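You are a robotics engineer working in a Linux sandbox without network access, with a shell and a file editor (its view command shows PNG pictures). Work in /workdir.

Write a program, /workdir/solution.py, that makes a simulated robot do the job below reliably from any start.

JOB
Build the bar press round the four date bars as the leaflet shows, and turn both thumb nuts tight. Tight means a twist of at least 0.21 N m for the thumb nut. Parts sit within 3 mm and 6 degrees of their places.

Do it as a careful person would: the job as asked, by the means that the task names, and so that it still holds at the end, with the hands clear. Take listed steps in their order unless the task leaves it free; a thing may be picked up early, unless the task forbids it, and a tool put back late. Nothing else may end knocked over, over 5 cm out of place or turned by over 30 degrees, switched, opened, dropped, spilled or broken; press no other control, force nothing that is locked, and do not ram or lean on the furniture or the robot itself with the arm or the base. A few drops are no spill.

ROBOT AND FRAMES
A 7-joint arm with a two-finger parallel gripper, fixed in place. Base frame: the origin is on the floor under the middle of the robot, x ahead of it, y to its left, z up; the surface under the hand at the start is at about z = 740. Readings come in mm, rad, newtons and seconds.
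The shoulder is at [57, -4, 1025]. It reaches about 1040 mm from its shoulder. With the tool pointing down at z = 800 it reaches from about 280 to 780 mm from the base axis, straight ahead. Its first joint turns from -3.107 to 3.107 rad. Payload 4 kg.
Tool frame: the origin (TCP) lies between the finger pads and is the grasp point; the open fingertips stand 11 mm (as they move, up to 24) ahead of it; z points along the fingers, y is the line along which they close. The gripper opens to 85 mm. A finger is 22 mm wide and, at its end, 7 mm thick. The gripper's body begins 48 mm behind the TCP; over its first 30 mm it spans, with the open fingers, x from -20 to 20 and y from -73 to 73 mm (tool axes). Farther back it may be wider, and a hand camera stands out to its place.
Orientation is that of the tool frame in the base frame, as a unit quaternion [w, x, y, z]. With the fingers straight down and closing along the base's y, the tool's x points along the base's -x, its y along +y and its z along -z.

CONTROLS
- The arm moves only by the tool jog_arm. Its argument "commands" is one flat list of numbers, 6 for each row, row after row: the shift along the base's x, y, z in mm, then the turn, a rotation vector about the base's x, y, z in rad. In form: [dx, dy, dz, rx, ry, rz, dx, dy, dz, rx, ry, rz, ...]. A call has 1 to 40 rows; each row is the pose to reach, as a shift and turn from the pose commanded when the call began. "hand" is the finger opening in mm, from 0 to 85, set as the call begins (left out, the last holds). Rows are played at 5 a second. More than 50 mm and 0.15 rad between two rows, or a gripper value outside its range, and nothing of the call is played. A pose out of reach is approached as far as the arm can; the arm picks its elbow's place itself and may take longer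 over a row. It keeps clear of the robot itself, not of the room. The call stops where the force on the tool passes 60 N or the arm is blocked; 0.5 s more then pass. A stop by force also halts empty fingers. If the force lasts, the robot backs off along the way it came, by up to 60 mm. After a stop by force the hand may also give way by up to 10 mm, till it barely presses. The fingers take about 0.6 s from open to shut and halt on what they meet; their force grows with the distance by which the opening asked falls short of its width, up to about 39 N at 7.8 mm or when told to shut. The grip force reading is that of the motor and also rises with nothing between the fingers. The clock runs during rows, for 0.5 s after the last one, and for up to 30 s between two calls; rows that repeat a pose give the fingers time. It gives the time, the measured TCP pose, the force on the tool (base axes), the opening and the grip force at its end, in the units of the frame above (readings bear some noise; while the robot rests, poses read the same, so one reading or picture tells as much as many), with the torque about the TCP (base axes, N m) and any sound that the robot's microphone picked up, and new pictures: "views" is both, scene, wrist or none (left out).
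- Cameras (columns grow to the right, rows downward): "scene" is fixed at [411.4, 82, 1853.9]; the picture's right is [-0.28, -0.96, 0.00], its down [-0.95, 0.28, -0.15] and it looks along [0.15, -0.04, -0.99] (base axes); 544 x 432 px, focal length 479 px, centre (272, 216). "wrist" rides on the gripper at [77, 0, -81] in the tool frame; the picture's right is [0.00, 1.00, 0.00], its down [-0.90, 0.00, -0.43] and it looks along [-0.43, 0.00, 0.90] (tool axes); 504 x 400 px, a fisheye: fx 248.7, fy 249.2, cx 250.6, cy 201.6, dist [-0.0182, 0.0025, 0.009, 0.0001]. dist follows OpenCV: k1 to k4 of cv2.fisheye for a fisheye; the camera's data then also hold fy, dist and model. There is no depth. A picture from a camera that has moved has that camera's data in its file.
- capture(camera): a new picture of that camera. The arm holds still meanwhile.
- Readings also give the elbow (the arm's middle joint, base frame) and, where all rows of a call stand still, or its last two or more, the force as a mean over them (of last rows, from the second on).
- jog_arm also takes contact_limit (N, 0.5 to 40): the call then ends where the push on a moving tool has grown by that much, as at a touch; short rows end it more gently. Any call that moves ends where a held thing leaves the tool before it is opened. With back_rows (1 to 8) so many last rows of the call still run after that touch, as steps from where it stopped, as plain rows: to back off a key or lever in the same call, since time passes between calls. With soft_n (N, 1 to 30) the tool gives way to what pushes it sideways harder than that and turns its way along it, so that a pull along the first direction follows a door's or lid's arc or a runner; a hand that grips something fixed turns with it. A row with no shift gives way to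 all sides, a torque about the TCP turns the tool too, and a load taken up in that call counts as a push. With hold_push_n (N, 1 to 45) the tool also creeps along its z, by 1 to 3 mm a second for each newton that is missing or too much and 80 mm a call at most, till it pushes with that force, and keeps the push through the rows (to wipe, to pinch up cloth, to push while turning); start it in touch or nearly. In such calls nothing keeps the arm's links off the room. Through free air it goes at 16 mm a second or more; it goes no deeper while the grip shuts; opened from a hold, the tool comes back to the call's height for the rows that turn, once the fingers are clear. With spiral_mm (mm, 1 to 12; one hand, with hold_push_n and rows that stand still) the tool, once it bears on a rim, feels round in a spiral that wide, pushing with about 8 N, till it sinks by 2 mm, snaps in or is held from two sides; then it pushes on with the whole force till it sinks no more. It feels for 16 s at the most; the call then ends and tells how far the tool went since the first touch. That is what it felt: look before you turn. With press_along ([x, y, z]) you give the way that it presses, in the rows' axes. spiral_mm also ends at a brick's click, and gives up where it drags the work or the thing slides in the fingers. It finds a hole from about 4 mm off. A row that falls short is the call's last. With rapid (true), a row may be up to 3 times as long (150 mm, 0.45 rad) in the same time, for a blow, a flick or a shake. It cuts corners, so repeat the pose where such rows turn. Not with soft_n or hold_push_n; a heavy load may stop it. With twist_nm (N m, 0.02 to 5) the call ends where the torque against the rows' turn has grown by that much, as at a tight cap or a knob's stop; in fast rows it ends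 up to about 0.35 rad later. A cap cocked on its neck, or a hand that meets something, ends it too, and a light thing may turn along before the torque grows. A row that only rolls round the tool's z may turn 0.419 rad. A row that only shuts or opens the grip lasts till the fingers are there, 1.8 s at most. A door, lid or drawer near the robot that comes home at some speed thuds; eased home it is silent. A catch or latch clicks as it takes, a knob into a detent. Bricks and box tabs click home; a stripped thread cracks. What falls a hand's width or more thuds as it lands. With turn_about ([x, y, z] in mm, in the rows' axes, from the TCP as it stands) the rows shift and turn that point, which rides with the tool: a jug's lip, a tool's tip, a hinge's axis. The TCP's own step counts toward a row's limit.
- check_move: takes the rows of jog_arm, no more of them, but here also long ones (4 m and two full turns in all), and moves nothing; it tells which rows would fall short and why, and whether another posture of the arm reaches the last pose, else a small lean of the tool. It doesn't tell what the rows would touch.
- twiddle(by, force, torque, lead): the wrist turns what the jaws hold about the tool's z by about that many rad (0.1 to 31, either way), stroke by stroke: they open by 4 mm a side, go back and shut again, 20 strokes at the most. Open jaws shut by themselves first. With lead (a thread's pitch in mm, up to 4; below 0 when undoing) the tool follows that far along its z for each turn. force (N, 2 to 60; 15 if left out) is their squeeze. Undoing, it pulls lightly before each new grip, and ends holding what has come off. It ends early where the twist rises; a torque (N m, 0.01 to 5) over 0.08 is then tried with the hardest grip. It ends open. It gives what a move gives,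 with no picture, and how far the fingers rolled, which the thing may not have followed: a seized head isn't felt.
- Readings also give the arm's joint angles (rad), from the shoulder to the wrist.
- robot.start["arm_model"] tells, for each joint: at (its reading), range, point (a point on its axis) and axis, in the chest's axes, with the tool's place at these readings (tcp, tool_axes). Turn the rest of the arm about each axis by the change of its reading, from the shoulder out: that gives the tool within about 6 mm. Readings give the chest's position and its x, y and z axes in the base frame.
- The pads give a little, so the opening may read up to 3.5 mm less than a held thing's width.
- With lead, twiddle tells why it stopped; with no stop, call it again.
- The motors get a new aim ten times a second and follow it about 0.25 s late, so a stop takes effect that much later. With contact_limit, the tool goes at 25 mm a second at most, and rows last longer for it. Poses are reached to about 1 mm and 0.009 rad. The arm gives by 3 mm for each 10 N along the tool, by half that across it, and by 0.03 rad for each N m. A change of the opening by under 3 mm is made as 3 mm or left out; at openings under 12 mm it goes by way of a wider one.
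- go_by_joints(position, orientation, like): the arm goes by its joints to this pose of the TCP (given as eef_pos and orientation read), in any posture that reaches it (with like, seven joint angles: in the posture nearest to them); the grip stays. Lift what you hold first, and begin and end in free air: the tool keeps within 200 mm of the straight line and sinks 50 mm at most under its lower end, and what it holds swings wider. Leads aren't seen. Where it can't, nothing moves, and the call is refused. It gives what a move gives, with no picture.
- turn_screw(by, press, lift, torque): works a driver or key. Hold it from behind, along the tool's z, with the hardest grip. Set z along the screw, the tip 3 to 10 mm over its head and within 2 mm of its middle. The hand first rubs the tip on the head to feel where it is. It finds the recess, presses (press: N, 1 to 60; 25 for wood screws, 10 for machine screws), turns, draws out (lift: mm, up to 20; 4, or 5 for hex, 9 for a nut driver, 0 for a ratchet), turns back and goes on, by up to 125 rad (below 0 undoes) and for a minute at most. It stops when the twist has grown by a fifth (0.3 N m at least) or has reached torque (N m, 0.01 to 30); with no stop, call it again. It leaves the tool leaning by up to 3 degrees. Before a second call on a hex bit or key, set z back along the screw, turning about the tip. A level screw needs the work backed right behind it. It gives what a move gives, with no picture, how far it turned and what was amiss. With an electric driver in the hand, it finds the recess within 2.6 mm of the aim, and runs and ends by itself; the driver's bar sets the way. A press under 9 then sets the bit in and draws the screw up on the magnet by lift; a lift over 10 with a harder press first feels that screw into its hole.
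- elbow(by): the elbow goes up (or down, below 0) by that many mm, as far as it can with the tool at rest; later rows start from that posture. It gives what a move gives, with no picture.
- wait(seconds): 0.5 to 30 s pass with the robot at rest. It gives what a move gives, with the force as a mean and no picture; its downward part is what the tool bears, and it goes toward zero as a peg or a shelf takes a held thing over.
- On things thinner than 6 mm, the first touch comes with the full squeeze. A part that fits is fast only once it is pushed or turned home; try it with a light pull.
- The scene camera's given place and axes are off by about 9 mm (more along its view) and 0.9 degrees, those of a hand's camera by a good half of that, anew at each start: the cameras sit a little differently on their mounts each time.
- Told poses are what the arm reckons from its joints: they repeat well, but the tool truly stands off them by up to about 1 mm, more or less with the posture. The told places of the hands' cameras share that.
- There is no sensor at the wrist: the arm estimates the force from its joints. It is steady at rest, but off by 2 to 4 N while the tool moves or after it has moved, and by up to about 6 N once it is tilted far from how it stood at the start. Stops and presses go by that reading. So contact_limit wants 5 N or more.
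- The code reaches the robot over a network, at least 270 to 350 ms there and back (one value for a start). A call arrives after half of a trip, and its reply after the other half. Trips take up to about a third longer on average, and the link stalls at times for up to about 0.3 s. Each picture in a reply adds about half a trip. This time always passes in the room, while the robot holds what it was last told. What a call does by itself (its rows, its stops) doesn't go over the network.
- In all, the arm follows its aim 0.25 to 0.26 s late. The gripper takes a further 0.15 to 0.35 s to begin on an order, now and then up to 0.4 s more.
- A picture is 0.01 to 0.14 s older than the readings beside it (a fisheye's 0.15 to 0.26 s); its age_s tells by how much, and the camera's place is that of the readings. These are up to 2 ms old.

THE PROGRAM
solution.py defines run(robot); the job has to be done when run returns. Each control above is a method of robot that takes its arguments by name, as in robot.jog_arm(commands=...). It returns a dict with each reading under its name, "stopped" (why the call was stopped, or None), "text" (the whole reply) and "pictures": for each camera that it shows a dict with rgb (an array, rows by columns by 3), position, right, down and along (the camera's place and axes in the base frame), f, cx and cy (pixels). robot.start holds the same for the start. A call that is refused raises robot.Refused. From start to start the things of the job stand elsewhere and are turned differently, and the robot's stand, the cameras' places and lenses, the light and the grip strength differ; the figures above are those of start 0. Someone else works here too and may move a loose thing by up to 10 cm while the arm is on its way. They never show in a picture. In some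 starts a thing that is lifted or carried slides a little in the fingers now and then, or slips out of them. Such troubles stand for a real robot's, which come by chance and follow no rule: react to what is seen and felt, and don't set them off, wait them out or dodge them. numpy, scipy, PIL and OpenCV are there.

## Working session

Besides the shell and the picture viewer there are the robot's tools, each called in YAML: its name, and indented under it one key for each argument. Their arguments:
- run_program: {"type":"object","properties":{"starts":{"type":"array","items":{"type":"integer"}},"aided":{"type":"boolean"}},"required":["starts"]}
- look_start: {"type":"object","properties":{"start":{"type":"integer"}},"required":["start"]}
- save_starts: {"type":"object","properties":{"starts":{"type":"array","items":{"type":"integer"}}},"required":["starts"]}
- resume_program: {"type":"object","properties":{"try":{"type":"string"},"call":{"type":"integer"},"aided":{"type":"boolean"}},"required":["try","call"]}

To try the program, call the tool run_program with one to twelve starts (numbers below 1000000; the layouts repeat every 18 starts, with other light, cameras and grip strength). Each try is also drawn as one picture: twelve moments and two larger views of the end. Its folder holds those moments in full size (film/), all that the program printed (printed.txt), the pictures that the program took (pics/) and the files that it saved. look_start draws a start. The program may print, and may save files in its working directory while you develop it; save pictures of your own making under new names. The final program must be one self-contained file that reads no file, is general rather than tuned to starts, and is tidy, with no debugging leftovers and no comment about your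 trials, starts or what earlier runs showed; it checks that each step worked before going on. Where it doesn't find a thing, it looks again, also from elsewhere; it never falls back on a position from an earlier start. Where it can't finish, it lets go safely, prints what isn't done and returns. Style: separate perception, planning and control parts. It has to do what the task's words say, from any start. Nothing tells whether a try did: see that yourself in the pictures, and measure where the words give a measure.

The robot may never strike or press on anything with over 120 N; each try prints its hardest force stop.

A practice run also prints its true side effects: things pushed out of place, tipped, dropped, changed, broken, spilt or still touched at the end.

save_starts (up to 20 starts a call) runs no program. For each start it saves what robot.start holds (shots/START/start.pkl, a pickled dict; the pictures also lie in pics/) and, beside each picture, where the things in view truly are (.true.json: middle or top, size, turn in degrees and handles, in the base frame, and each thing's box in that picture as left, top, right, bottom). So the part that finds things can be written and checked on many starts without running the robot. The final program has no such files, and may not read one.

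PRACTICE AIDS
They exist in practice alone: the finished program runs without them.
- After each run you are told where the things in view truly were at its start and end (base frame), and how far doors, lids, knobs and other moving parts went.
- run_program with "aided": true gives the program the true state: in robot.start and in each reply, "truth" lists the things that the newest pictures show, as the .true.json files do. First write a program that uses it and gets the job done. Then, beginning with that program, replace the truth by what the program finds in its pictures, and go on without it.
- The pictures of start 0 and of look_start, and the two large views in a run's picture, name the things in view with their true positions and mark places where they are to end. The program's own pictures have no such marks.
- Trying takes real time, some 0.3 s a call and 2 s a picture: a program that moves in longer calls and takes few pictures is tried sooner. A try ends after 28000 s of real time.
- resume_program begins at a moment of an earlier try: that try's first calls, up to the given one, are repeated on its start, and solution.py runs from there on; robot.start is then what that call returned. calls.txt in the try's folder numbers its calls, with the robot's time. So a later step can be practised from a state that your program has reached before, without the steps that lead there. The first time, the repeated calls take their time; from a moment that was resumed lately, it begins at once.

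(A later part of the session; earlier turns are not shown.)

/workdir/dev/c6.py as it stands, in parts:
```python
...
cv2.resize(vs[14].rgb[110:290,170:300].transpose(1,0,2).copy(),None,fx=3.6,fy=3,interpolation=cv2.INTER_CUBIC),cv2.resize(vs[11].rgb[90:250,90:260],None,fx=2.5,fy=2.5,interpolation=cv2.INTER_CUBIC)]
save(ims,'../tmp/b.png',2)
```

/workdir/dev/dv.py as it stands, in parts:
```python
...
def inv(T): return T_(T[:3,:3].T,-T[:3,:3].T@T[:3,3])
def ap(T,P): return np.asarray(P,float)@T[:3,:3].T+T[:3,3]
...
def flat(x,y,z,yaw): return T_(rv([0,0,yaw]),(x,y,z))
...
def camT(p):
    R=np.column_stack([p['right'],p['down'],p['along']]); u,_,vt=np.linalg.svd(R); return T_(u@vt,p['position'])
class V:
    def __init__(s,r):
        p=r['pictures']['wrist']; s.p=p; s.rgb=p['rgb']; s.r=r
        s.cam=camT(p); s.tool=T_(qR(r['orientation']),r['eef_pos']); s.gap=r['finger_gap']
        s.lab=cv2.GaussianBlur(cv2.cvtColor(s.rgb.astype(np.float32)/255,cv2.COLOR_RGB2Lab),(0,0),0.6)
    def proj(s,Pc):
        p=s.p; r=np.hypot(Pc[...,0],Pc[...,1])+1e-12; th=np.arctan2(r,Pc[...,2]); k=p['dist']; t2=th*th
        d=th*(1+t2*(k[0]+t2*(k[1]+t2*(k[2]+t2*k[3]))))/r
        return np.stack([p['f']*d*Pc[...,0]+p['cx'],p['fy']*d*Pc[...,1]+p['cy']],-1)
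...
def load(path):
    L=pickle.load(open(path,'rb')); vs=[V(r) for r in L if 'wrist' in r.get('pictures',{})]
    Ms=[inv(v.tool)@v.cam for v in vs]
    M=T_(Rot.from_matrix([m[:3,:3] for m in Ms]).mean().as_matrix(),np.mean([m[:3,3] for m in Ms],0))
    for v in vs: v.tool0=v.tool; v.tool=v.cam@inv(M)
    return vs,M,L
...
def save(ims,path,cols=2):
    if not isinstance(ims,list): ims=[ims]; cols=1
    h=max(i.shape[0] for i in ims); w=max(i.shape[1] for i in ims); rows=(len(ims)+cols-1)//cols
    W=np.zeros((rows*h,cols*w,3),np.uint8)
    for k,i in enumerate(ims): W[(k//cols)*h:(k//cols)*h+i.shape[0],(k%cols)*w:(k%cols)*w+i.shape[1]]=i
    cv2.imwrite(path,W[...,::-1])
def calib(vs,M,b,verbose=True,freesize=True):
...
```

```bash
cd /workdir; cat dev/explib.py; cat dev/e6.py; cat dev/dims.py; cat mont.py pr.sh
```

```text
import numpy as np, json, pickle, time, cv2
from scipy.spatial.transform import Rotation as Rot
np.set_printoptions(suppress=True,linewidth=200)
def rv(v): return cv2.Rodrigues(np.asarray(v,float))[0]
def quat_R(q): return Rot.from_quat([q[1],q[2],q[3],q[0]]).as_matrix()
DOWN=np.diag([-1.,1.,-1.])
def down(yaw,pitch=0,roll=0): return Rot.from_euler('ZYX',[yaw,pitch,roll],degrees=True).as_matrix()@DOWN
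def split(R):
    z=R[:,2]; ax=np.cross([0,0,-1.],z); s=np.linalg.norm(ax); t=ax/s*np.arctan2(s,-z[2]) if s>1e-9 else np.zeros(3)
    Y=rv(t).T@R@DOWN; return t,np.arctan2(Y[1,0],Y[0,0])
def wrap(a): return (a+np.pi)%(2*np.pi)-np.pi
LOG=[]
class Arm:
    def __init__(s,robot):
        s.r=robot; s.psi=np.pi+robot.start['joint angles'][6]+np.arctan2(robot.start['eef_pos'][1],robot.start['eef_pos'][0]); s.take(robot.start)
    def take(s,r):
        s.last=r; s.p=np.array(r['eef_pos'],float); s.R=quat_R(r['orientation']); LOG.append(r); s.psi+=wrap(split(s.R)[1]-s.psi); return r
    def go(s,p,R=None,step=45,hold=2,quiet=False,**kw):
        R=s.R if R is None else R; p=np.array(p,float)
        t0,_=split(s.R); t1,y1=split(R); mid=np.pi+np.arctan2(p[1],p[0]-60); y1=mid+wrap(y1-mid); y0=s.psi
        if abs(wrap(y1-y0))<.2: y1=y0+wrap(y1-y0)
        if abs(y1-y0)>2.6:
            s.go((s.p+p)/2,rv((t0+t1)/2)@down(np.degrees(y0+np.sign(y1-y0)*2.)),step,0,True); return s.go(p,R,step,hold,quiet,**kw)
        d=p-s.p
        n=int(max(1,np.ceil(np.linalg.norm(d)/step),np.ceil((abs(y1-y0)+np.linalg.norm(t1-t0))/0.14)))
        rows=[list(d*k/n)+list(Rot.from_matrix(rv(t0+(t1-t0)*k/n)@down(np.degrees(y0+(y1-y0)*k/n))@s.R.T).as_rotvec()) for k in range(1,n+1)]
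        rows+= [rows[-1]]*hold
        s.psi=y1
        r=s.take(s.r.jog_arm(commands=[float(x) for r in rows for x in r],**kw))
        if not quiet: print('go',np.round(p,1),'err',np.round(s.p-p,2),np.round(Rot.from_matrix(s.R@R.T).as_rotvec()*1000,1),r['stopped'],r['joint angles'],r['force'],r['finger_gap'],r['finger_force'])
        return r
    def look(s,target,yaw,dist,tilt=0,**kw):
        """camera's axis through target; tilt is the camera's angle from vertical"""
        R=down(yaw,25.5-tilt); along=R@[-.431,0,.902]; C=np.array(target)-along*dist
        return s.go(C-R@[77,0,-81],R,views='wrist',**kw)
def say(r,tag=''):
    t=[l for l in r['text'].split('\n') if not l.startswith(('time_s','eef_pos','orientation','force','mean force','torque','finger_','joint','elbow','chest'))]
    R=quat_R(r['orientation']); tl,y=split(R)
    print(tag,r['time_s'],r['eef_pos'],np.round(tl*1000,1)[:2],round(np.degrees(y),2),'F',r.get('mean force',r['force']),'T',r['torque'],'gap',r['finger_gap'],r['finger_force'],r['stopped'],t)
def rel(a,d,rot=(0,0,0),n=1,hold=0,tag='',**kw):
    rows=[[float(x)*k/n for x in list(d)+list(rot)] for k in range(1,n+1)]; rows+=[rows[-1]]*hold
    r=a.take(a.r.jog_arm(commands=[x for r in rows for x in r],**kw)); say(r,tag); return r
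def grip(a,w,**kw): return rel(a,(0,0,0),hand=w,tag='grip',hold=kw.pop('hold',0),**kw)
def reach(a,p,R):
    sh=np.array([60,0,1025.])
    for k in range(60):
        w=p-310*R[:,2]-sh
        if np.linalg.norm(w)<715: break
        ax=np.cross(R[:,2],w); R=rv(ax/np.linalg.norm(ax)*.01)@R
    return R
def cam(a,C,yaw,tilt=0):
    R=down(yaw,tilt)
    for k in range(3): p=np.array(C)-R@[77,0,-81]; R=reach(a,p,R)
    return a.go(p,R,views='wrist')
def run(robot):
    a=Arm(robot); base=[t for t in robot.start['truth'] if 'base' in t['name']]
    a.go((450,0,1030),quiet=True)
    for C in ((570,0),(570,-310),(730,-310),(740,0),(720,330),(570,330)):
        r=cam(a,(C[0],C[1],1070),180); base+=[t for t in r['truth'] if 'base' in t['name']]
    b=np.array(base[0]['centre']); b[2]=750; az=np.degrees(np.arctan2(b[1],b[0]-60))
    for dy,tilt,h in ((0,10,215),(-65,0,200),(-130,20,215),(-60,25,170),(65,25,170),(130,20,215),(65,0,200)):
        R=down(180+az+dy,tilt); d=R@rv([0,np.radians(14),0])@[-.431,0,.902]
        C=b-d*h/-d[2]; cam(a,C,180+az+dy,tilt)
    pickle.dump(LOG,open('log.pkl','wb'))
from dv import *
import sys
np.set_printoptions(suppress=True,linewidth=200)
E=np.eye(3)
def lin(v,gam=2.2):
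    v.lin=cv2.GaussianBlur((v.rgb.astype(np.float32)/255)**gam,(0,0),.5)
def match2(v,Pc,Tc,rad):
    uv=v.proj(Pc); t=v.proj(Pc+Tc*.2)-uv; t/=np.linalg.norm(t,axis=1,keepdims=True)+1e-12; n=np.stack([-t[:,1],t[:,0]],1)
    m,n,ok,c=match(v,Pc,Tc,rad,w=(1,1.5,1.5))
    s=np.arange(-2,2.01,.25); prof=0
    for o in (-1,0,1):
        q=(m[:,None]+s[None,:,None]*n[:,None]+o*t[:,None]).astype(np.float32)
        prof=prof+cv2.remap(v.lin,q[...,0],q[...,1],cv2.INTER_LINEAR)/3
    g=np.linalg.norm(prof[:,4:]-prof[:,:-4],axis=2); s=s[2:-2]; i=np.clip(g.argmax(1),1,len(s)-2); a=np.arange(len(i))
    l,cc,r=g[a,i-1],g[a,i],g[a,i+1]; off=s[i]+np.clip(.125*(l-r)/np.minimum(l-2*cc+r,-1e-9),-.25,.25)
    return m+off[:,None]*n,n,ok&(abs(off)<1.2),c
class S:
    def __init__(s): s.P=[];s.D=[];s.N1=[];s.N2=[];s.sm=[];s.boxes=[]
    def line(s,a,b,n1,n2,n,sm=False):
        a=np.array(a,float);b=np.array(b,float); t=(np.arange(n)+.5)/n*.9+.05
        s.P+=list(a+t[:,None]*(b-a)); s.D+=[(b-a)/np.linalg.norm(b-a)]*n; s.N1+=[n1]*n; s.N2+=[n2]*n; s.sm+=[sm]*n
    def box(s,lo,hi,ns,bottom=True,vert=True):
        s.boxes.append((np.array(lo,float),np.array(hi,float)))
        for ax in range(3):
            o=[a for a in range(3) if a!=ax]
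            if ax==2 and not vert: continue
            for i in (0,1):
                for j in (0,1):
                    if ax<2 and j==0 and not bottom: continue
                    a=np.array(lo,float); a[o[0]]=(lo,hi)[i][o[0]]; a[o[1]]=(lo,hi)[j][o[1]]; b=a.copy(); b[ax]=hi[ax]
                    s.line(a,b,E[o[0]]*(2*i-1),E[o[1]]*(2*j-1),ns[ax])
    def ring(s,c,r,n,up=1,hole=False):
        for t in np.arange(n)*2*np.pi/n:
            e=np.array([np.cos(t),np.sin(t),0]); s.P.append(np.array(c)+r*e); s.D.append(np.array([-e[1],e[0],0])); s.N1.append(E[2]*up); s.N2.append(E[2]*up if hole else e); s.sm.append(False)
    def side(s,c,r,z0,z1,k=4,n=48):
        for t in np.arange(n)*2*np.pi/n:
            e=lambda t:np.array([np.cos(t),np.sin(t),0]); a=np.array([c[0],c[1],0])+r*e(t)
            s.line(a+[0,0,z0],a+[0,0,z1],e(t-np.pi/n),e(t+np.pi/n),k,True)
    def done(s):
        for k in ('P','D','N1','N2','sm'): setattr(s,k,np.array(getattr(s,k)))
        return s
    def vis(s,C):
        d=C-s.P; f1=(d*s.N1).sum(1)>0; f2=(d*s.N2).sum(1)>0; ok=np.where(s.sm,f1^f2,f1|f2)
        for lo,hi in s.boxes:
            t0=(lo+.3-s.P)/d; t1=(hi-.3-s.P)/d; ok&=~((np.maximum(np.minimum(t0,t1).max(1),0)<np.maximum(t0,t1).min(1)))
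        return ok
def fit(vs,M,T0,make,d0,name,rads=(8,5,3,2,2),flatfix=True,pic=None,ymax=225):
    keys=list(d0); x=np.r_[np.zeros(6),[d0[k] for k in keys],np.zeros(3*len(vs))]; x0=x.copy(); nd=len(keys)
    mk=lambda x:make(**dict(zip(keys,x[6:6+nd])))
    def tc(x,i): return T_(rv(x[6+nd+3*i:9+nd+3*i]))@inv(vs[i].tool@M)@T0@se3(x[:6])
    cache={}
    for rad in rads:
        sh=mk(x); ms=[]
        for i,v in enumerate(vs):
            T=tc(x,i); k=np.nonzero(sh.vis(inv(T)[:3,3]))[0]; m,n,ok,c=match2(v,ap(T,sh.P[k]),sh.D[k]@T[:3,:3].T,rad)
            ok&=(m[:,1]<ymax)|((abs(m[:,0]-251)<65)&(m[:,1]<320)); ms.append((k[ok],m[ok],n[ok]))
        def res(x):
            key=tuple(x[6:6+nd])
            if key not in cache: cache[key]=mk(x).P
            P=cache[key]
            return np.concatenate([((vs[i].proj(ap(tc(x,i),P[k]))-m)*n).sum(1) for i,(k,m,n) in enumerate(ms)]+[x[6+nd:]/.002,(x[6:6+nd]-x0[6:6+nd])/(3 if rad<6 else .1),x[2:5]/([.01,1e-5,1e-5] if flatfix else [5,.1,.1])])
        x=least_squares(res,x,loss='cauchy',f_scale=max(.4,rad/4),x_scale=np.r_[1,1,1,.01,.01,.01,np.ones(nd),np.ones(3*len(vs))*.002],max_nfev=15).x
    T=T0@se3(x[:6]); print(name,T[:3,3].round(2),np.degrees(Rot.from_matrix(T[:3,:3]).as_euler('zyx')).round(2),dict(zip(keys,x[6:6+nd].round(2).tolist())),'med',np.median(abs(res(x))).round(2))
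    if pic is not None:
        sh=mk(x)
        for i in range(min(3,len(vs))):
            T=tc(x,i); uv=vs[i].proj(ap(T,sh.P[sh.vis(inv(T)[:3,3])])); c=np.clip(uv.mean(0).astype(int),[60,45],[444,355]); pic.append(show(vs[i],[uv],4,(c[0]-60,c[1]-45,c[0]+60,c[1]+45)))
    return T0@se3(x[:6])
def wall(L,W,H,hx,hd,p,gw,gd):
    s=S(); s.boxes.append((np.array([-L/2,-W/2,0]),np.array([L/2,W/2-gd,H])))
    s.line((-L/2,-W/2,H),(L/2,-W/2,H),E[2],-E[1],40)
    xs=[-L/2]+[k*p+e*gw/2 for k in range(-2,3) for e in (-1,1)]+[L/2]
    for a,b in zip(xs[::2],xs[1::2]): s.line((a,W/2,H),(b,W/2,H),E[2],E[1],6)
    for a,b in zip(xs[1:-1:2],xs[2::2]):
        s.line((a+1,W/2-gd,H),(b-1,W/2-gd,H),E[2],E[2],2)
        for x in (a,b): s.line((x,W/2-gd+1,H),(x,W/2-1,H),E[2],E[2],2)
    for e in (-1,1): s.line((e*L/2,-W/2,H),(e*L/2,W/2,H),E[2],e*E[0],5); s.ring((e*hx,0,H),hd/2,12,hole=True)
    return s.done()
def beam(L,W,H,hx,hd):
    s=S(); s.box((-L/2,-W/2,0),(L/2,W/2,H),(40,8,3),bottom=False)
    for e in (-1,1): s.ring((e*hx,0,H),hd/2,16,hole=True)
    return s.done()
def block(L,W,h,l,w,H):
    s=S(); s.box((-L/2,-W/2,0),(L/2,W/2,h),(20,8,2)); s.box((-l/2,-w/2,h),(l/2,w/2,H),(14,6,6),bottom=False); return s.done()
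def disc(D,H,d):
    s=S(); s.ring((0,0,H),D/2,36); s.ring((0,0,0),D/2,36,-1); s.side((0,0),D/2,0,H,3); s.ring((0,0,H),d/2,16,hole=True); return s.done()
def box(L,W,H):
    s=S(); s.box((-L/2,-W/2,0),(L/2,W/2,H),(20,6,4),bottom=False); return s.done()
def base(L,W,H,px,py,pd,ph,sx,sd,sh,sd2):
    s=S(); s.box((-L/2,-W/2,0),(L/2,W/2,H),(40,20,1),bottom=False,vert=False)
    for e in (-1,1):
        s.side((e*sx,0),sd/2,H,H+50,10); s.side((e*sx,0),sd2/2,H+65,sh,8); s.ring((e*sx,0,sh),sd2/2,16)
        for f in (-1,1): s.side((e*px,f*py),pd/2,H,H+9,3); s.ring((e*px,f*py,H+ph),pd/2*.8,10)
    return s.done()
if __name__=='__main__':
    vs,M,L=load('../runs/005_start3/log.pkl')
    for v in vs: v.tool=v.tool0; lin(v)
    M2,B=pickle.load(open('cal3.pkl','rb')); pic=[]
    pk=lambda *i:[vs[k] for k in i]
    fit(pk(14,11,15,1,3,4,5,9,10,12,13,16,17),M2,B@T_(p=(0,0,-10.4)),base,dict(L=250,W=125,H=10,px=85,py=48,pd=6,ph=12,sx=110,sd=8,sh=102,sd2=8),'base',rads=(3,2,2))
    fit(pk(18,19,20,21,22,23,27),M2,flat(638,370,748,np.pi/2),wall,dict(L=190,W=16,H=28,hx=85,hd=6.6,p=35,gw=5,gd=5),'wall',rads=(4,3,2,2))
    fit(pk(34,37,38,39,40,41),M2,flat(586,-240,748,np.radians(94)),beam,dict(L=246,W=28,H=12,hx=110,hd=10),'beam',rads=(10,8,5,3,2,2),pic=pic)
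    fit(pk(30,31,32,36),M2,flat(394,-164,748,np.radians(4)),block,dict(L=78,W=29,h=10,l=44,w=16,H=34),'block',pic=pic,rads=(4,3,2,2))
    fit(pk(31,32,33,30,35,36),M2,flat(436,-231,748,0),disc,dict(D=30,H=12,d=8),'nut',pic=pic)
    fit(pk(31,32,33,30,34,35,36),M2,flat(503,-209,748,0),disc,dict(D=21,H=12,d=9),'spacer',pic=pic)
    save(pic,'../tmp/a.png',3)
import sys
from PIL import Image, ImageDraw
def mont(files,out,cols=2,scale=1.6):
    ims=[Image.open(f).convert('RGB') for f in files]
    w=int(max(i.width for i in ims)*scale); h=int(max(i.height for i in ims)*scale)
    rows=(len(ims)+cols-1)//cols
    W=Image.new('RGB',(w*cols,h*rows))
    for k,(im,f) in enumerate(zip(ims,files)):
        im=im.resize((int(im.width*scale),int(im.height*scale)),Image.LANCZOS)
        ImageDraw.Draw(im).text((3,3),f.split('/')[-1],fill=(255,255,0))
        W.paste(im,((k%cols)*w,(k//cols)*h))
    W.save(out)
if __name__=='__main__':
    mont(sys.argv[4:],sys.argv[1],int(sys.argv[2]),float(sys.argv[3]))
#!/bin/bash
d=${1:-$(ls -d /workdir/runs/*/ | tail -1)}; echo $d
sed -e 's/ None \[\]//' -e 's/the force on the tool changed by as much as was asked; the commanded pose now lies on the row.s line, as far along as the tool got/CONTACT/g' $d/printed.txt | cut -c1-${W:-420}; tail -1 $d/calls.txt
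```

```bash
cd /workdir; ls runs/011_start18 runs/011_start18/pics; ls shots | head -30; python3 mont.py tmp/a.png 3 1.0 $(ls runs/011_start18/pics/*wrist.png | head -12); ls start0/pics
```

```text
runs/011_start18:
calls.txt
film
film.png
log.pkl
pics
printed.txt
solution.py

runs/011_start18/pics:
000_scene.json
000_scene.png
000_wrist.json
000_wrist.png
004_wrist.json
004_wrist.png
005_wrist.json
005_wrist.png
007_wrist.json
007_wrist.png
008_wrist.json
008_wrist.png
010_wrist.json
010_wrist.png
011_wrist.json
011_wrist.png
013_wrist.json
013_wrist.png
014_wrist.json
014_wrist.png
016_wrist.json
016_wrist.png
017_wrist.json
017_wrist.png
019_wrist.json
019_wrist.png
021_wrist.json
021_wrist.png
022_wrist.json
022_wrist.png
0
1
10
11
12
13
14
15
16
17
2
3
4
5
6
7
8
9
000_scene.json
000_scene.png
000_wrist.json
000_wrist.png
```

View /workdir/tmp/a.png

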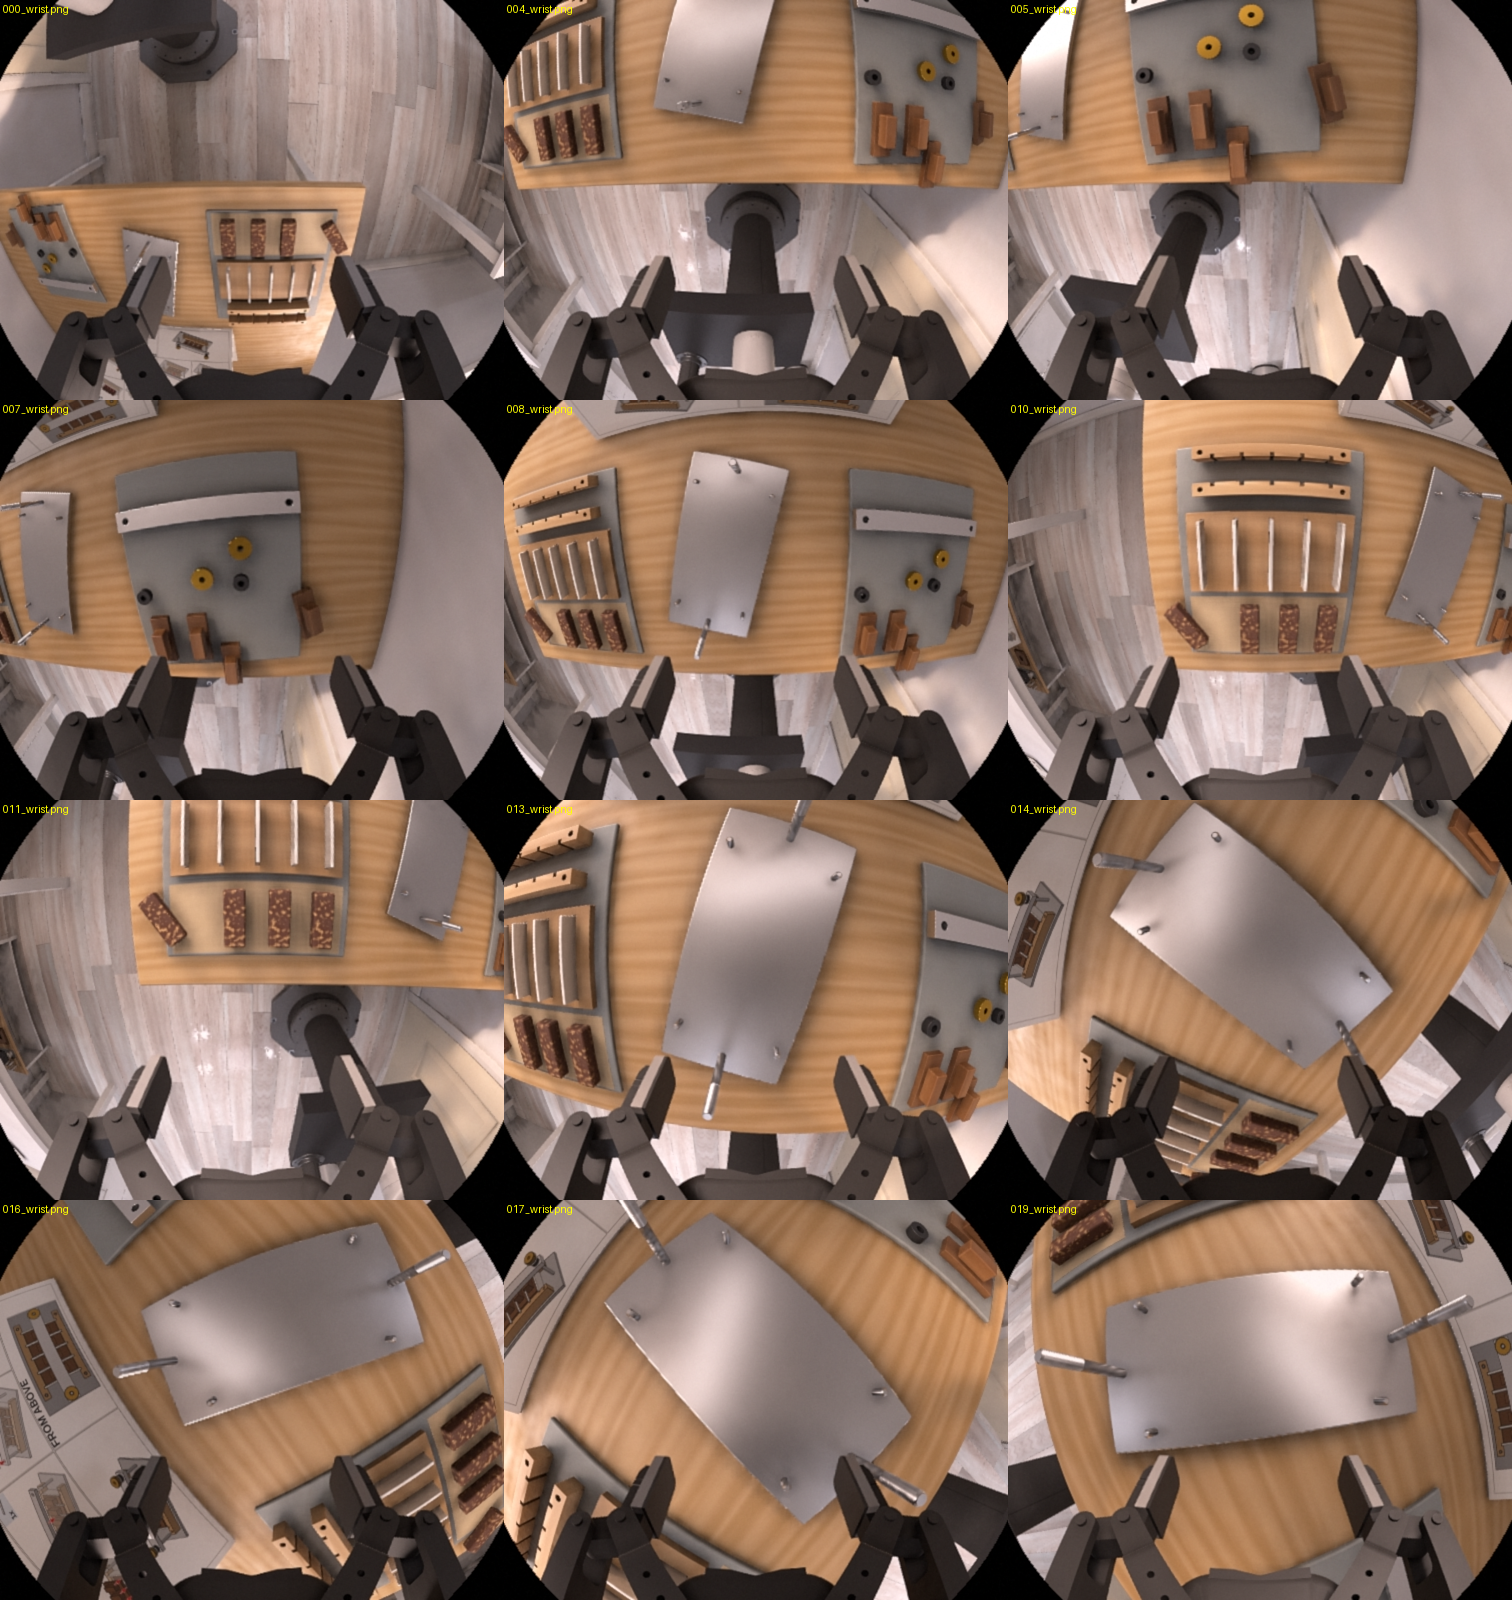

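View /workdir/start0/pics/000_scene.png

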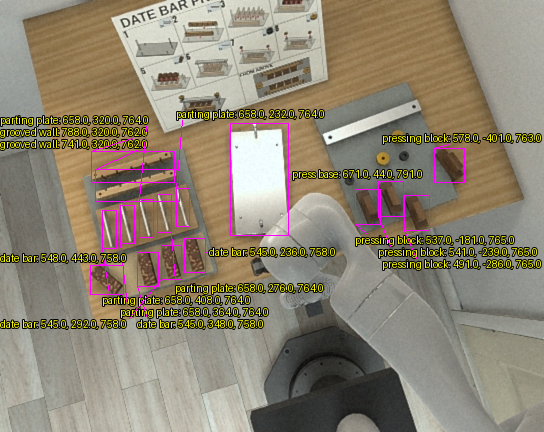

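```bash
cd /workdir; cat > dev/m1.py <<'E'
import sys; sys.path.insert(0,'dev')
from dv import *
S=[19,20,22,25,26,27,28,30,31,33,35]
def views(s):
    L=pickle.load(open(f'runs/011_start{s}/log.pkl','rb')); return [r['pictures']['wrist']['rgb'] for r in L if 'wrist' in r.get('pictures',{})]
A=[];
for s in S:
    v=views(s)
    for k in (5,4,3):
        im=v[k][:290].copy(); cv2.putText(im,str(s),(5,20),0,.6,(255,255,0),2); A.append(im)
save(A[:18],'tmp/a.png',3); save(A[18:],'tmp/b.png',3)
E
python3 dev/m1.py
```

```text
(no output)
```

View /workdir/tmp/a.png

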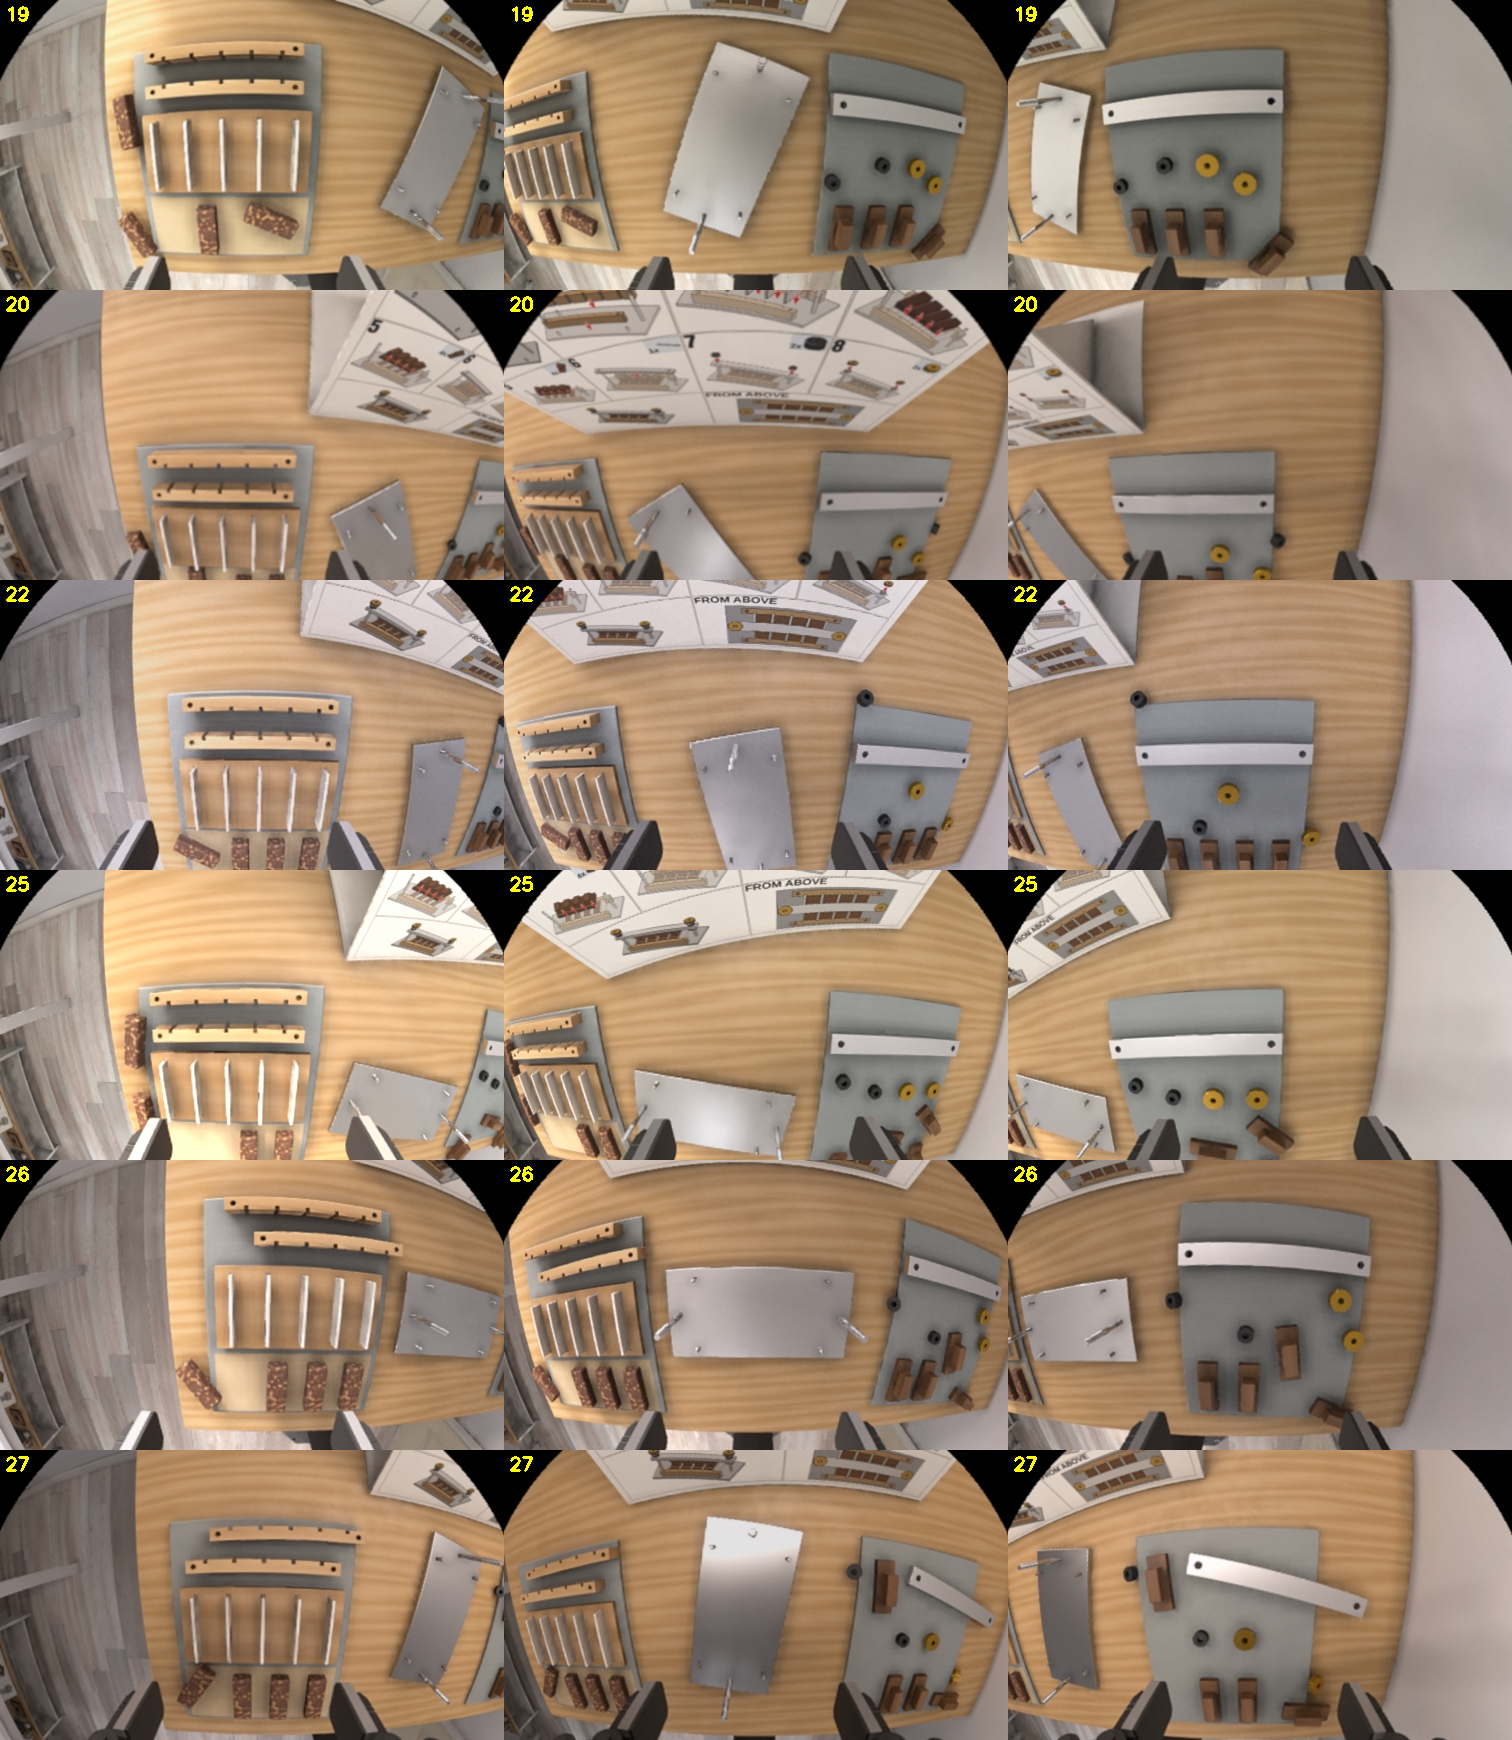

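View /workdir/tmp/b.png

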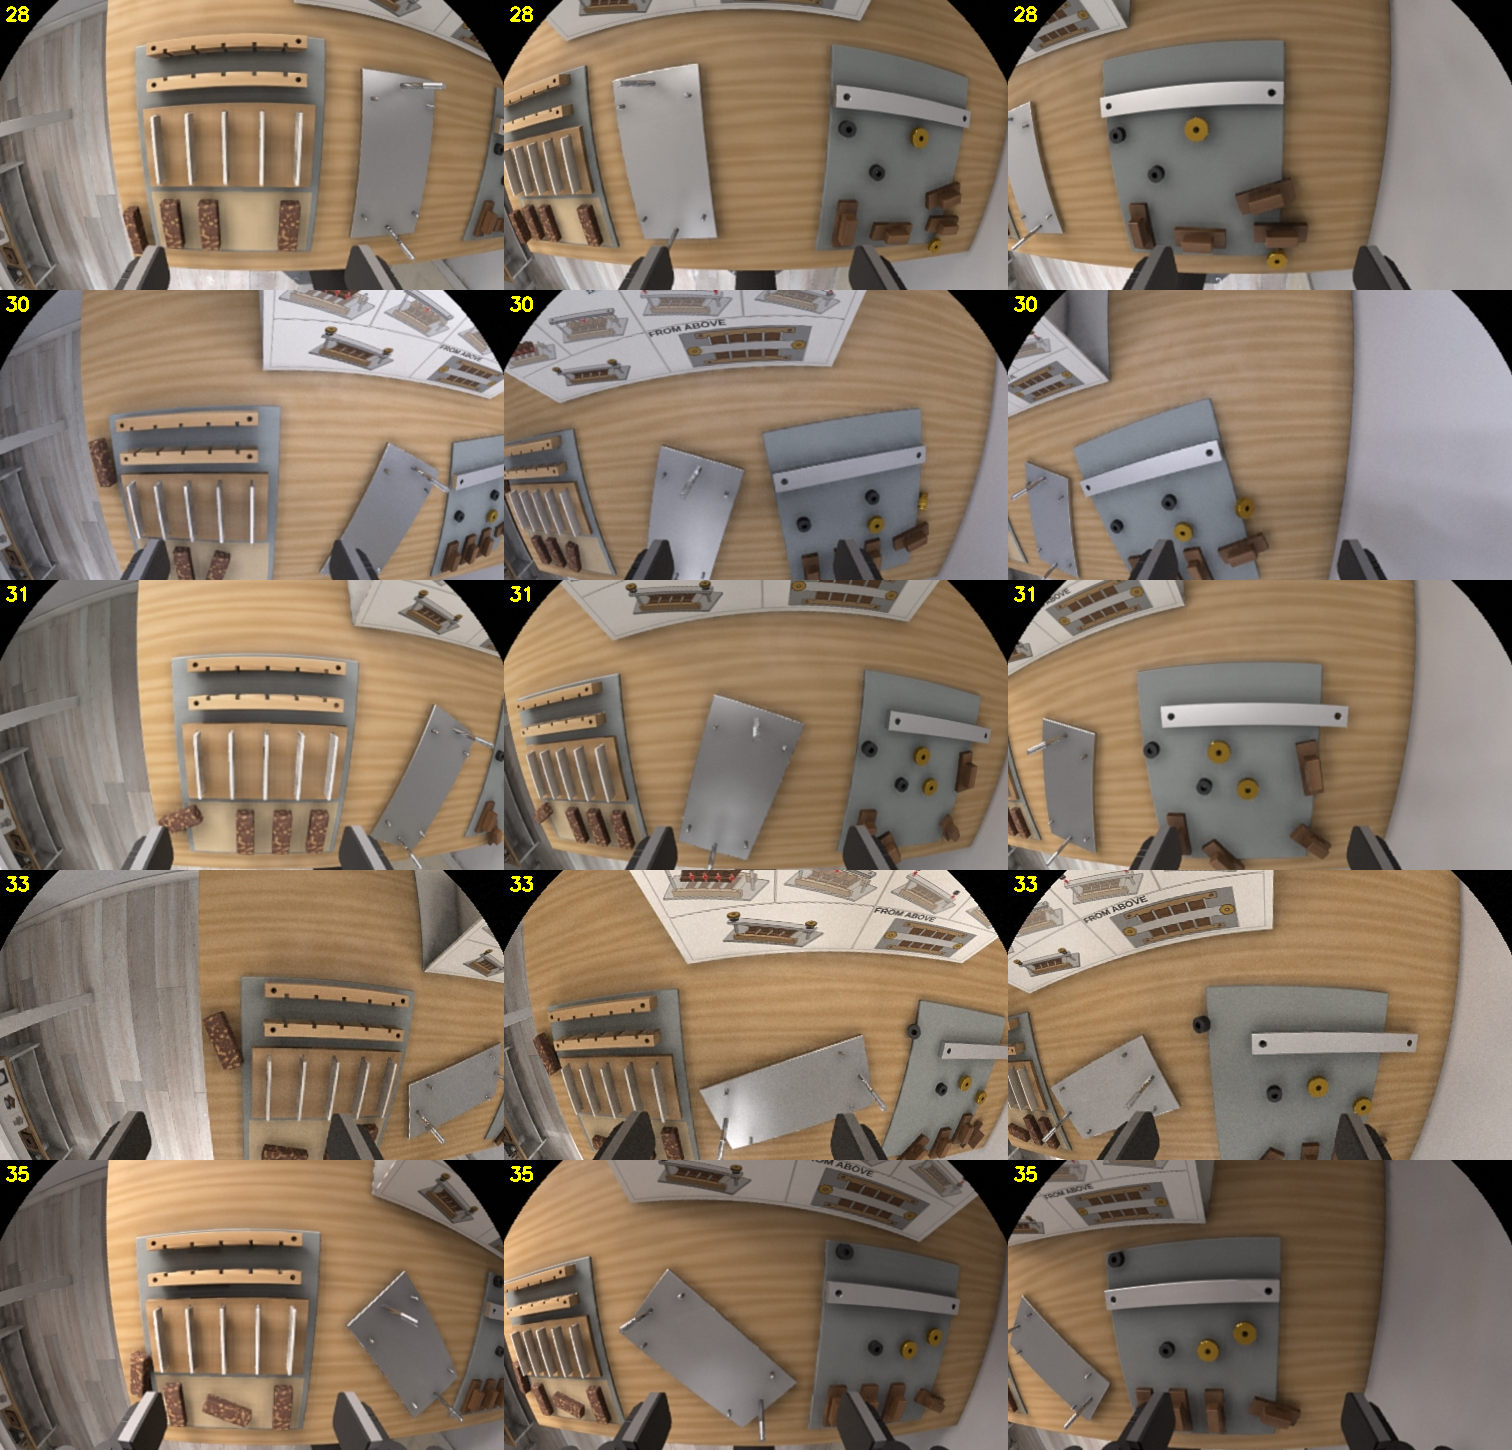

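```bash
cd /workdir; cat > dev/k1.py <<'E'
import sys; sys.path.insert(0,'dev')
from dv import *
np.set_printoptions(suppress=True,linewidth=200,precision=2)
S=[18,19,20,22,25,26,27,28,30,31,33,35]
out={}
for s in S:
    vs,M,L=load(f'runs/011_start{s}/log.pkl')
    for v in vs: v.tool[:3,3]=v.r['eef_pos']
    tr={}
    for r in L[:16]:
        for t in r.get('truth',[]):
            k=(t['name'],)+tuple(np.round(np.array(t['centre'][:2])/12).astype(int))
            if not any(q['name']==t['name'] and np.linalg.norm(np.subtract(q['centre'],t['centre']))<6 for q in tr.values()): tr[k]=t
    b=[t for t in tr.values() if 'base' in t['name']][0]
    print(s,len(tr),end=' ')
    M2,B=calib(vs[7:10]+([] if s in (26,30,35) else vs[10:])+[vs[4]],M,b,freesize=False)
    out[s]=(M2,B,list(tr.values()))
pickle.dump(out,open('dev/k1.pkl','wb'))
print(vs[3].p['right'],vs[3].p['position'],M)
for t in out[28][2]: print({k:v for k,v in t.items() if k!='box'})
E
time python3 dev/k1.py | grep -v resid
```

```text
18 16 mount d [ 0.67 -3.51 -4.69] [ 0.55  0.1  -0.  ] abs [ 82.57   0.73 -83.96] base [671.47  44.21 749.71] 167.11 [671.0, 44.0, 791.0] 167.0 size 250.00002503053415 124.99998717905852
19 16 mount d [-2.35 -3.81  0.54] [0.27 0.26 0.19] abs [ 79.87  -1.93 -79.26] base [672.15  34.61 750.5 ] -21.71 [672.0, 34.0, 791.0] -22.0 size 250.00000337436688 124.99999597484077
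20 16 mount d [ 5.37 -6.98  1.81] [-0.16  0.03  0.11] abs [ 82.05   5.41 -76.74] base [468.61  93.64 749.44] -150.46 [468.0, 94.0, 791.0] -150.0 size 250.0001231391436 124.99994483021756
22 16 mount d [2.48 3.47 0.73] [ 0.01  0.51 -0.41] abs [ 73.42   2.99 -82.2 ] base [530.74   0.21 750.48] 10.25 [530.0, 0.0, 791.0] 10.0 size 250.00011159665902 124.9999476922615
25 16 mount d [-3.67  0.28  5.93] [-0.06  0.12  0.31] abs [ 73.73  -3.85 -76.16] base [508.84  76.81 749.9 ] -100.4 [509.0, 77.0, 791.0] -101.0 size 250.0000504935286 124.99998268752039
26 17 mount d [ 1.21 -1.29  5.76] [ 0.33 -0.17  2.02] abs [ 75.79   0.97 -75.66] base [658.59 -11.05 746.85] -92.93 [659.0, -11.0, 791.0] -91.0 size 250.0000055257584 124.99999756403409
27 16 mount d [ 2.47  9.07 -1.46] [-0.47 -0.24  0.2 ] abs [ 71.51   2.78 -85.62] base [635.66  19.65 749.49] -10.0 [636.0, 20.0, 791.0] -10.0 size 250.000106865274 124.99994198691321
28 16 mount d [-2.86  2.33  7.17] [ 0.13 -0.21 -0.06] abs [ 71.55  -2.25 -75.84] base [646.37 128.96 750.68] 2.78 [646.0, 128.0, 791.0] 3.0 size 250.00007324693064 124.99995929737683
30 16 mount d [ 3.05  0.59 -6.96] [ 0.52 -0.37 -0.33] abs [ 79.28   2.59 -87.88] base [524.4  113.76 751.5 ] 161.87 [524.0, 113.0, 791.0] 161.0 size 250.00003472585237 124.9999898546987
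31 16 mount d [-3.59 -0.3  -0.88] [-0.34  0.17  0.34] abs [ 77.25  -3.27 -82.07] base [572.59  35.19 749.44] -18.63 [572.0, 36.0, 791.0] -18.0 size 250.00003700332783 124.9999837454887
33 16 mount d [6.76 4.29 7.71] [ 0.25 -0.35  0.13] abs [ 69.47   6.97 -76.32] base [540.64 -61.87 749.86] 110.35 [540.0, -62.0, 791.0] 111.0 size 250.0000404337391 124.99998124345488
35 16 mount d [-0.05 10.77 -2.64] [-0.57  0.16 -0.24] abs [ 72.38   0.33 -86.61] base [585.58  68.28 751.06] 46.52 [585.0, 67.0, 791.0] 46.0 size 250.00005621146337 124.99997576035878
[ 0.   -1.    0.02] [ 735.3 -309.5 1068.3] [[  0.    -0.9   -0.43  80.97]
 [  1.     0.    -0.     0.37]
 [  0.    -0.43   0.9  -79.6 ]
 [  0.     0.     0.     1.  ]]
{'name': 'press base', 'centre': [646.0, 128.0, 791.0], 'size': [250.0, 125.0, 102.0], 'yaw': 3.0, 'tilt': 0, 'foot_top_z': [740.0, 842.0]}
{'name': 'grooved wall', 'centre': [741.0, 370.0, 762.0], 'size': [190.0, 16.0, 28.0], 'yaw': -90.0, 'tilt': 0, 'foot_top_z': [748.0, 776.0]}
{'name': 'grooved wall', 'centre': [788.0, 370.0, 762.0], 'size': [190.0, 16.0, 28.0], 'yaw': 90.0, 'tilt': 0, 'foot_top_z': [748.0, 776.0]}
{'name': 'parting plate', 'centre': [658.0, 458.0, 764.0], 'size': [4.0, 88.0, 32.0], 'yaw': -90.0, 'tilt': 0, 'foot_top_z': [748.0, 780.0]}
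{'name': 'parting plate', 'centre': [658.0, 414.0, 764.0], 'size': [4.0, 88.0, 32.0], 'yaw': -90.0, 'tilt': 0, 'foot_top_z': [748.0, 780.0]}
{'name': 'parting plate', 'centre': [658.0, 370.0, 764.0], 'size': [4.0, 88.0, 32.0], 'yaw': -90.0, 'tilt': 0, 'foot_top_z': [748.0, 780.0]}
{'name': 'parting plate', 'centre': [658.0, 326.0, 764.0], 'size': [4.0, 88.0, 32.0], 'yaw': -90.0, 'tilt': 0, 'foot_top_z': [748.0, 780.0]}
{'name': 'parting plate', 'centre': [658.0, 282.0, 764.0], 'size': [4.0, 88.0, 32.0], 'yaw': -90.0, 'tilt': 0, 'foot_top_z': [748.0, 780.0]}
{'name': 'date bar', 'centre': [545.0, 454.0, 758.0], 'size': [27.0, 75.0, 20.0], 'yaw': -90.0, 'tilt': 0, 'foot_top_z': [748.0, 768.0]}
{'name': 'pressing block', 'centre': [548.0, -133.0, 765.0], 'size': [29.0, 78.0, 34.0], 'yaw': -90.0, 'tilt': 0, 'foot_top_z': [748.0, 782.0]}
{'name': 'date bar', 'centre': [545.0, 398.0, 758.0], 'size': [27.0, 75.0, 20.0], 'yaw': -90.0, 'tilt': 0, 'foot_top_z': [748.0, 768.0]}
{'name': 'pressing block', 'centre': [531.0, -225.0, 765.0], 'size': [29.0, 78.0, 34.0], 'yaw': -2.0, 'tilt': 0, 'foot_top_z': [748.0, 782.0]}
{'name': 'date bar', 'centre': [529.0, 522.0, 753.0], 'size': [27.0, 75.0, 20.0], 'yaw': -87.0, 'tilt': 90, 'foot_top_z': [740.0, 767.0]}
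{'name': 'pressing block', 'centre': [540.0, -344.0, 765.0], 'size': [29.0, 78.0, 34.0], 'yaw': 179.0, 'tilt': 0, 'foot_top_z': [748.0, 782.0]}
{'name': 'date bar', 'centre': [545.0, 286.0, 758.0], 'size': [27.0, 75.0, 20.0], 'yaw': -90.0, 'tilt': 0, 'foot_top_z': [748.0, 768.0]}
{'name': 'pressing block', 'centre': [597.0, -322.0, 765.0], 'size': [29.0, 78.0, 34.0], 'yaw': 18.0, 'tilt': 0, 'foot_top_z': [748.0, 782.0]}
real	0m3.468s
user	0m5.867s
sys	0m0.156s
```

```bash
cd /workdir; cat > dev/k2.py <<'E'
import sys; sys.path.insert(0,'dev')
from dv import *
np.set_printoptions(suppress=True,linewidth=200,precision=2)
out=pickle.load(open('dev/k1.pkl','rb'))
def feat(rgb):
    l=np.log(rgb.astype(np.float32)+8); return np.stack([l.mean(-1),l[...,0]-l[...,1],l[...,1]-l[...,2]],-1)
allc={}
ims=[]
for s,(M2,B,tr) in out.items():
    vs,M,L=load(f'runs/011_start{s}/log.pkl')
    for v in vs: v.tool[:3,3]=v.r['eef_pos']
    refs=[]
    for v in vs[1:10]:
        f=feat(cv2.GaussianBlur(v.rgb,(0,0),.8)); v.f=f
        g=f[:225].reshape(-1,3); w=(g[:,2]>.22)&(g[:,1]>.12)&(g[:,0]>4.2); v.ref=np.median(g[w],0); refs.append(v.ref)
    refs=np.array(refs); print(s,refs[:,0],np.median(refs,0),refs.std(0)[1:])
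    for t in tr:
        if t['tilt']>3: continue
        sz=t['size']; n=t['name']
        if 'block' in n: sz=[18,44,34]
        g=np.stack(np.meshgrid(np.linspace(-1,1,9)*max(sz[0]/2-3,0),np.linspace(-1,1,9)*max(sz[1]/2-5,0),[0]),-1).reshape(-1,3)
        T=flat(*t['centre'][:2],750 if 'base' in n else t['foot_top_z'][1],np.radians(t['yaw']))
        for v in vs[1:10]:
            uv=v.proj(ap(inv(v.tool@M2)@T,g)); ok=(uv[:,0]>30)&(uv[:,0]<474)&(uv[:,1]>5)&(uv[:,1]<225)
            if ok.all():
                u=uv.round().astype(int); allc.setdefault(n,[]).append(v.f[u[:,1],u[:,0]]-v.ref)
    v=vs[4]; allc.setdefault('all',[]).append((v.f[:260]-v.ref).reshape(-1,3)[::7]); v=vs[3]; allc['all'].append((v.f[60:260,60:400]-v.ref).reshape(-1,3)[::2])
for n,c in allc.items():
    c=np.vstack(c); print(n,len(c),np.percentile(c,[5,50,95],axis=0).T.tolist().__repr__()[:0],*np.percentile(c,[5,50,95],axis=0).T)
c=np.vstack(allc['all'])
def hist(c,i,j,ri,rj):
    h=np.histogram2d(c[:,j],c[:,i],bins=150,range=[rj,ri])[0][::-1]; h=np.log1p(h); return cv2.resize((h/h.max()*255).astype(np.uint8),None,fx=4,fy=4,interpolation=0)
P=[]
for i,j,ri,rj in ((1,2,(-.5,.5),(-.7,.8)),(1,0,(-.5,.5),(-2,1)),(2,0,(-.7,.8),(-2,1))):
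    im=np.dstack([hist(c,i,j,ri,rj)]*3)
    for n,col in (('date bar',(255,0,0)),('pressing block',(0,255,0)),('grooved wall',(0,128,255)),('parting plate',(255,255,0))):
        q=np.vstack(allc[n]); q=q[np.random.default_rng(0).choice(len(q),500)]
        for p in q: cv2.circle(im,(int((p[i]-ri[0])/(ri[1]-ri[0])*600),int((rj[1]-p[j])/(rj[1]-rj[0])*600)),1,col,-1)
    P.append(im)
save(P,'tmp/a.png',3)
E
time python3 dev/k2.py
```

```text
18 [4.87 4.78 4.58 4.72 4.9  4.9  4.85 4.81 4.72] [4.81 0.29 0.32] [0.   0.01]
19 [4.98 4.8  4.73 4.79 4.96 5.06 4.91 4.76 4.8 ] [4.8  0.21 0.34] [0. 0.]
20 [4.95 4.9  4.85 4.88 5.09 5.   5.   5.02 4.95] [4.95 0.23 0.3 ] [0.   0.01]
22 [4.97 4.96 4.98 5.02 5.13 5.14 5.01 4.94 4.92] [4.98 0.21 0.25] [0. 0.]
25 [5.1  4.95 5.03 5.05 5.24 5.13 5.08 5.04 5.02] [5.05 0.21 0.31] [0.   0.01]
26 [4.92 4.79 4.77 4.87 4.95 4.99 4.82 4.87 4.8 ] [4.87 0.24 0.3 ] [0. 0.]
27 [4.85 4.92 4.98 4.87 4.96 4.89 4.92 4.93 4.83] [4.92 0.25 0.33] [0.   0.01]
28 [4.93 4.72 4.73 4.79 4.87 4.87 4.78 4.9  4.9 ] [4.87 0.21 0.3 ] [0. 0.]
30 [4.93 4.85 4.88 4.84 4.96 4.9  4.94 4.89 4.92] [4.9  0.19 0.24] [0. 0.]
31 [4.92 4.84 4.86 4.82 5.06 5.02 4.96 5.01 4.91] [4.92 0.2  0.3 ] [0.   0.01]
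33 [4.87 4.96 4.85 4.9  4.84 4.86 4.88 4.87 4.81] [4.87 0.23 0.34] [0.   0.01]
35 [4.72 4.51 4.4  4.72 4.92 4.85 4.82 4.79 4.78] [4.78 0.23 0.32] [0. 0.]
press base 1134  [-0.23  0.1   0.59] [-0.19 -0.18 -0.14] [-0.31 -0.29 -0.24]
grooved wall 2754  [-0.03  0.14  0.32] [-0.11 -0.01  0.02] [-0.09 -0.02  0.02]
parting plate 11340  [-0.    0.35  0.51] [-0.19 -0.15 -0.05] [-0.27 -0.24 -0.11]
date bar 4860  [-0.55 -0.32 -0.02] [0.01 0.08 0.13] [-0.15 -0.09 -0.03]
pressing block 6237  [-0.54 -0.37 -0.18] [0.02 0.07 0.11] [-0.1  -0.03  0.02]
all 632640  [-0.5   0.01  0.39] [-0.22 -0.05  0.02] [-0.3  -0.11  0.04]
press bridge 81  [0.29 0.44 0.63] [-0.19 -0.18 -0.15] [-0.31 -0.3  -0.26]
real	0m1.631s
user	0m1.875s
sys	0m0.123s
```

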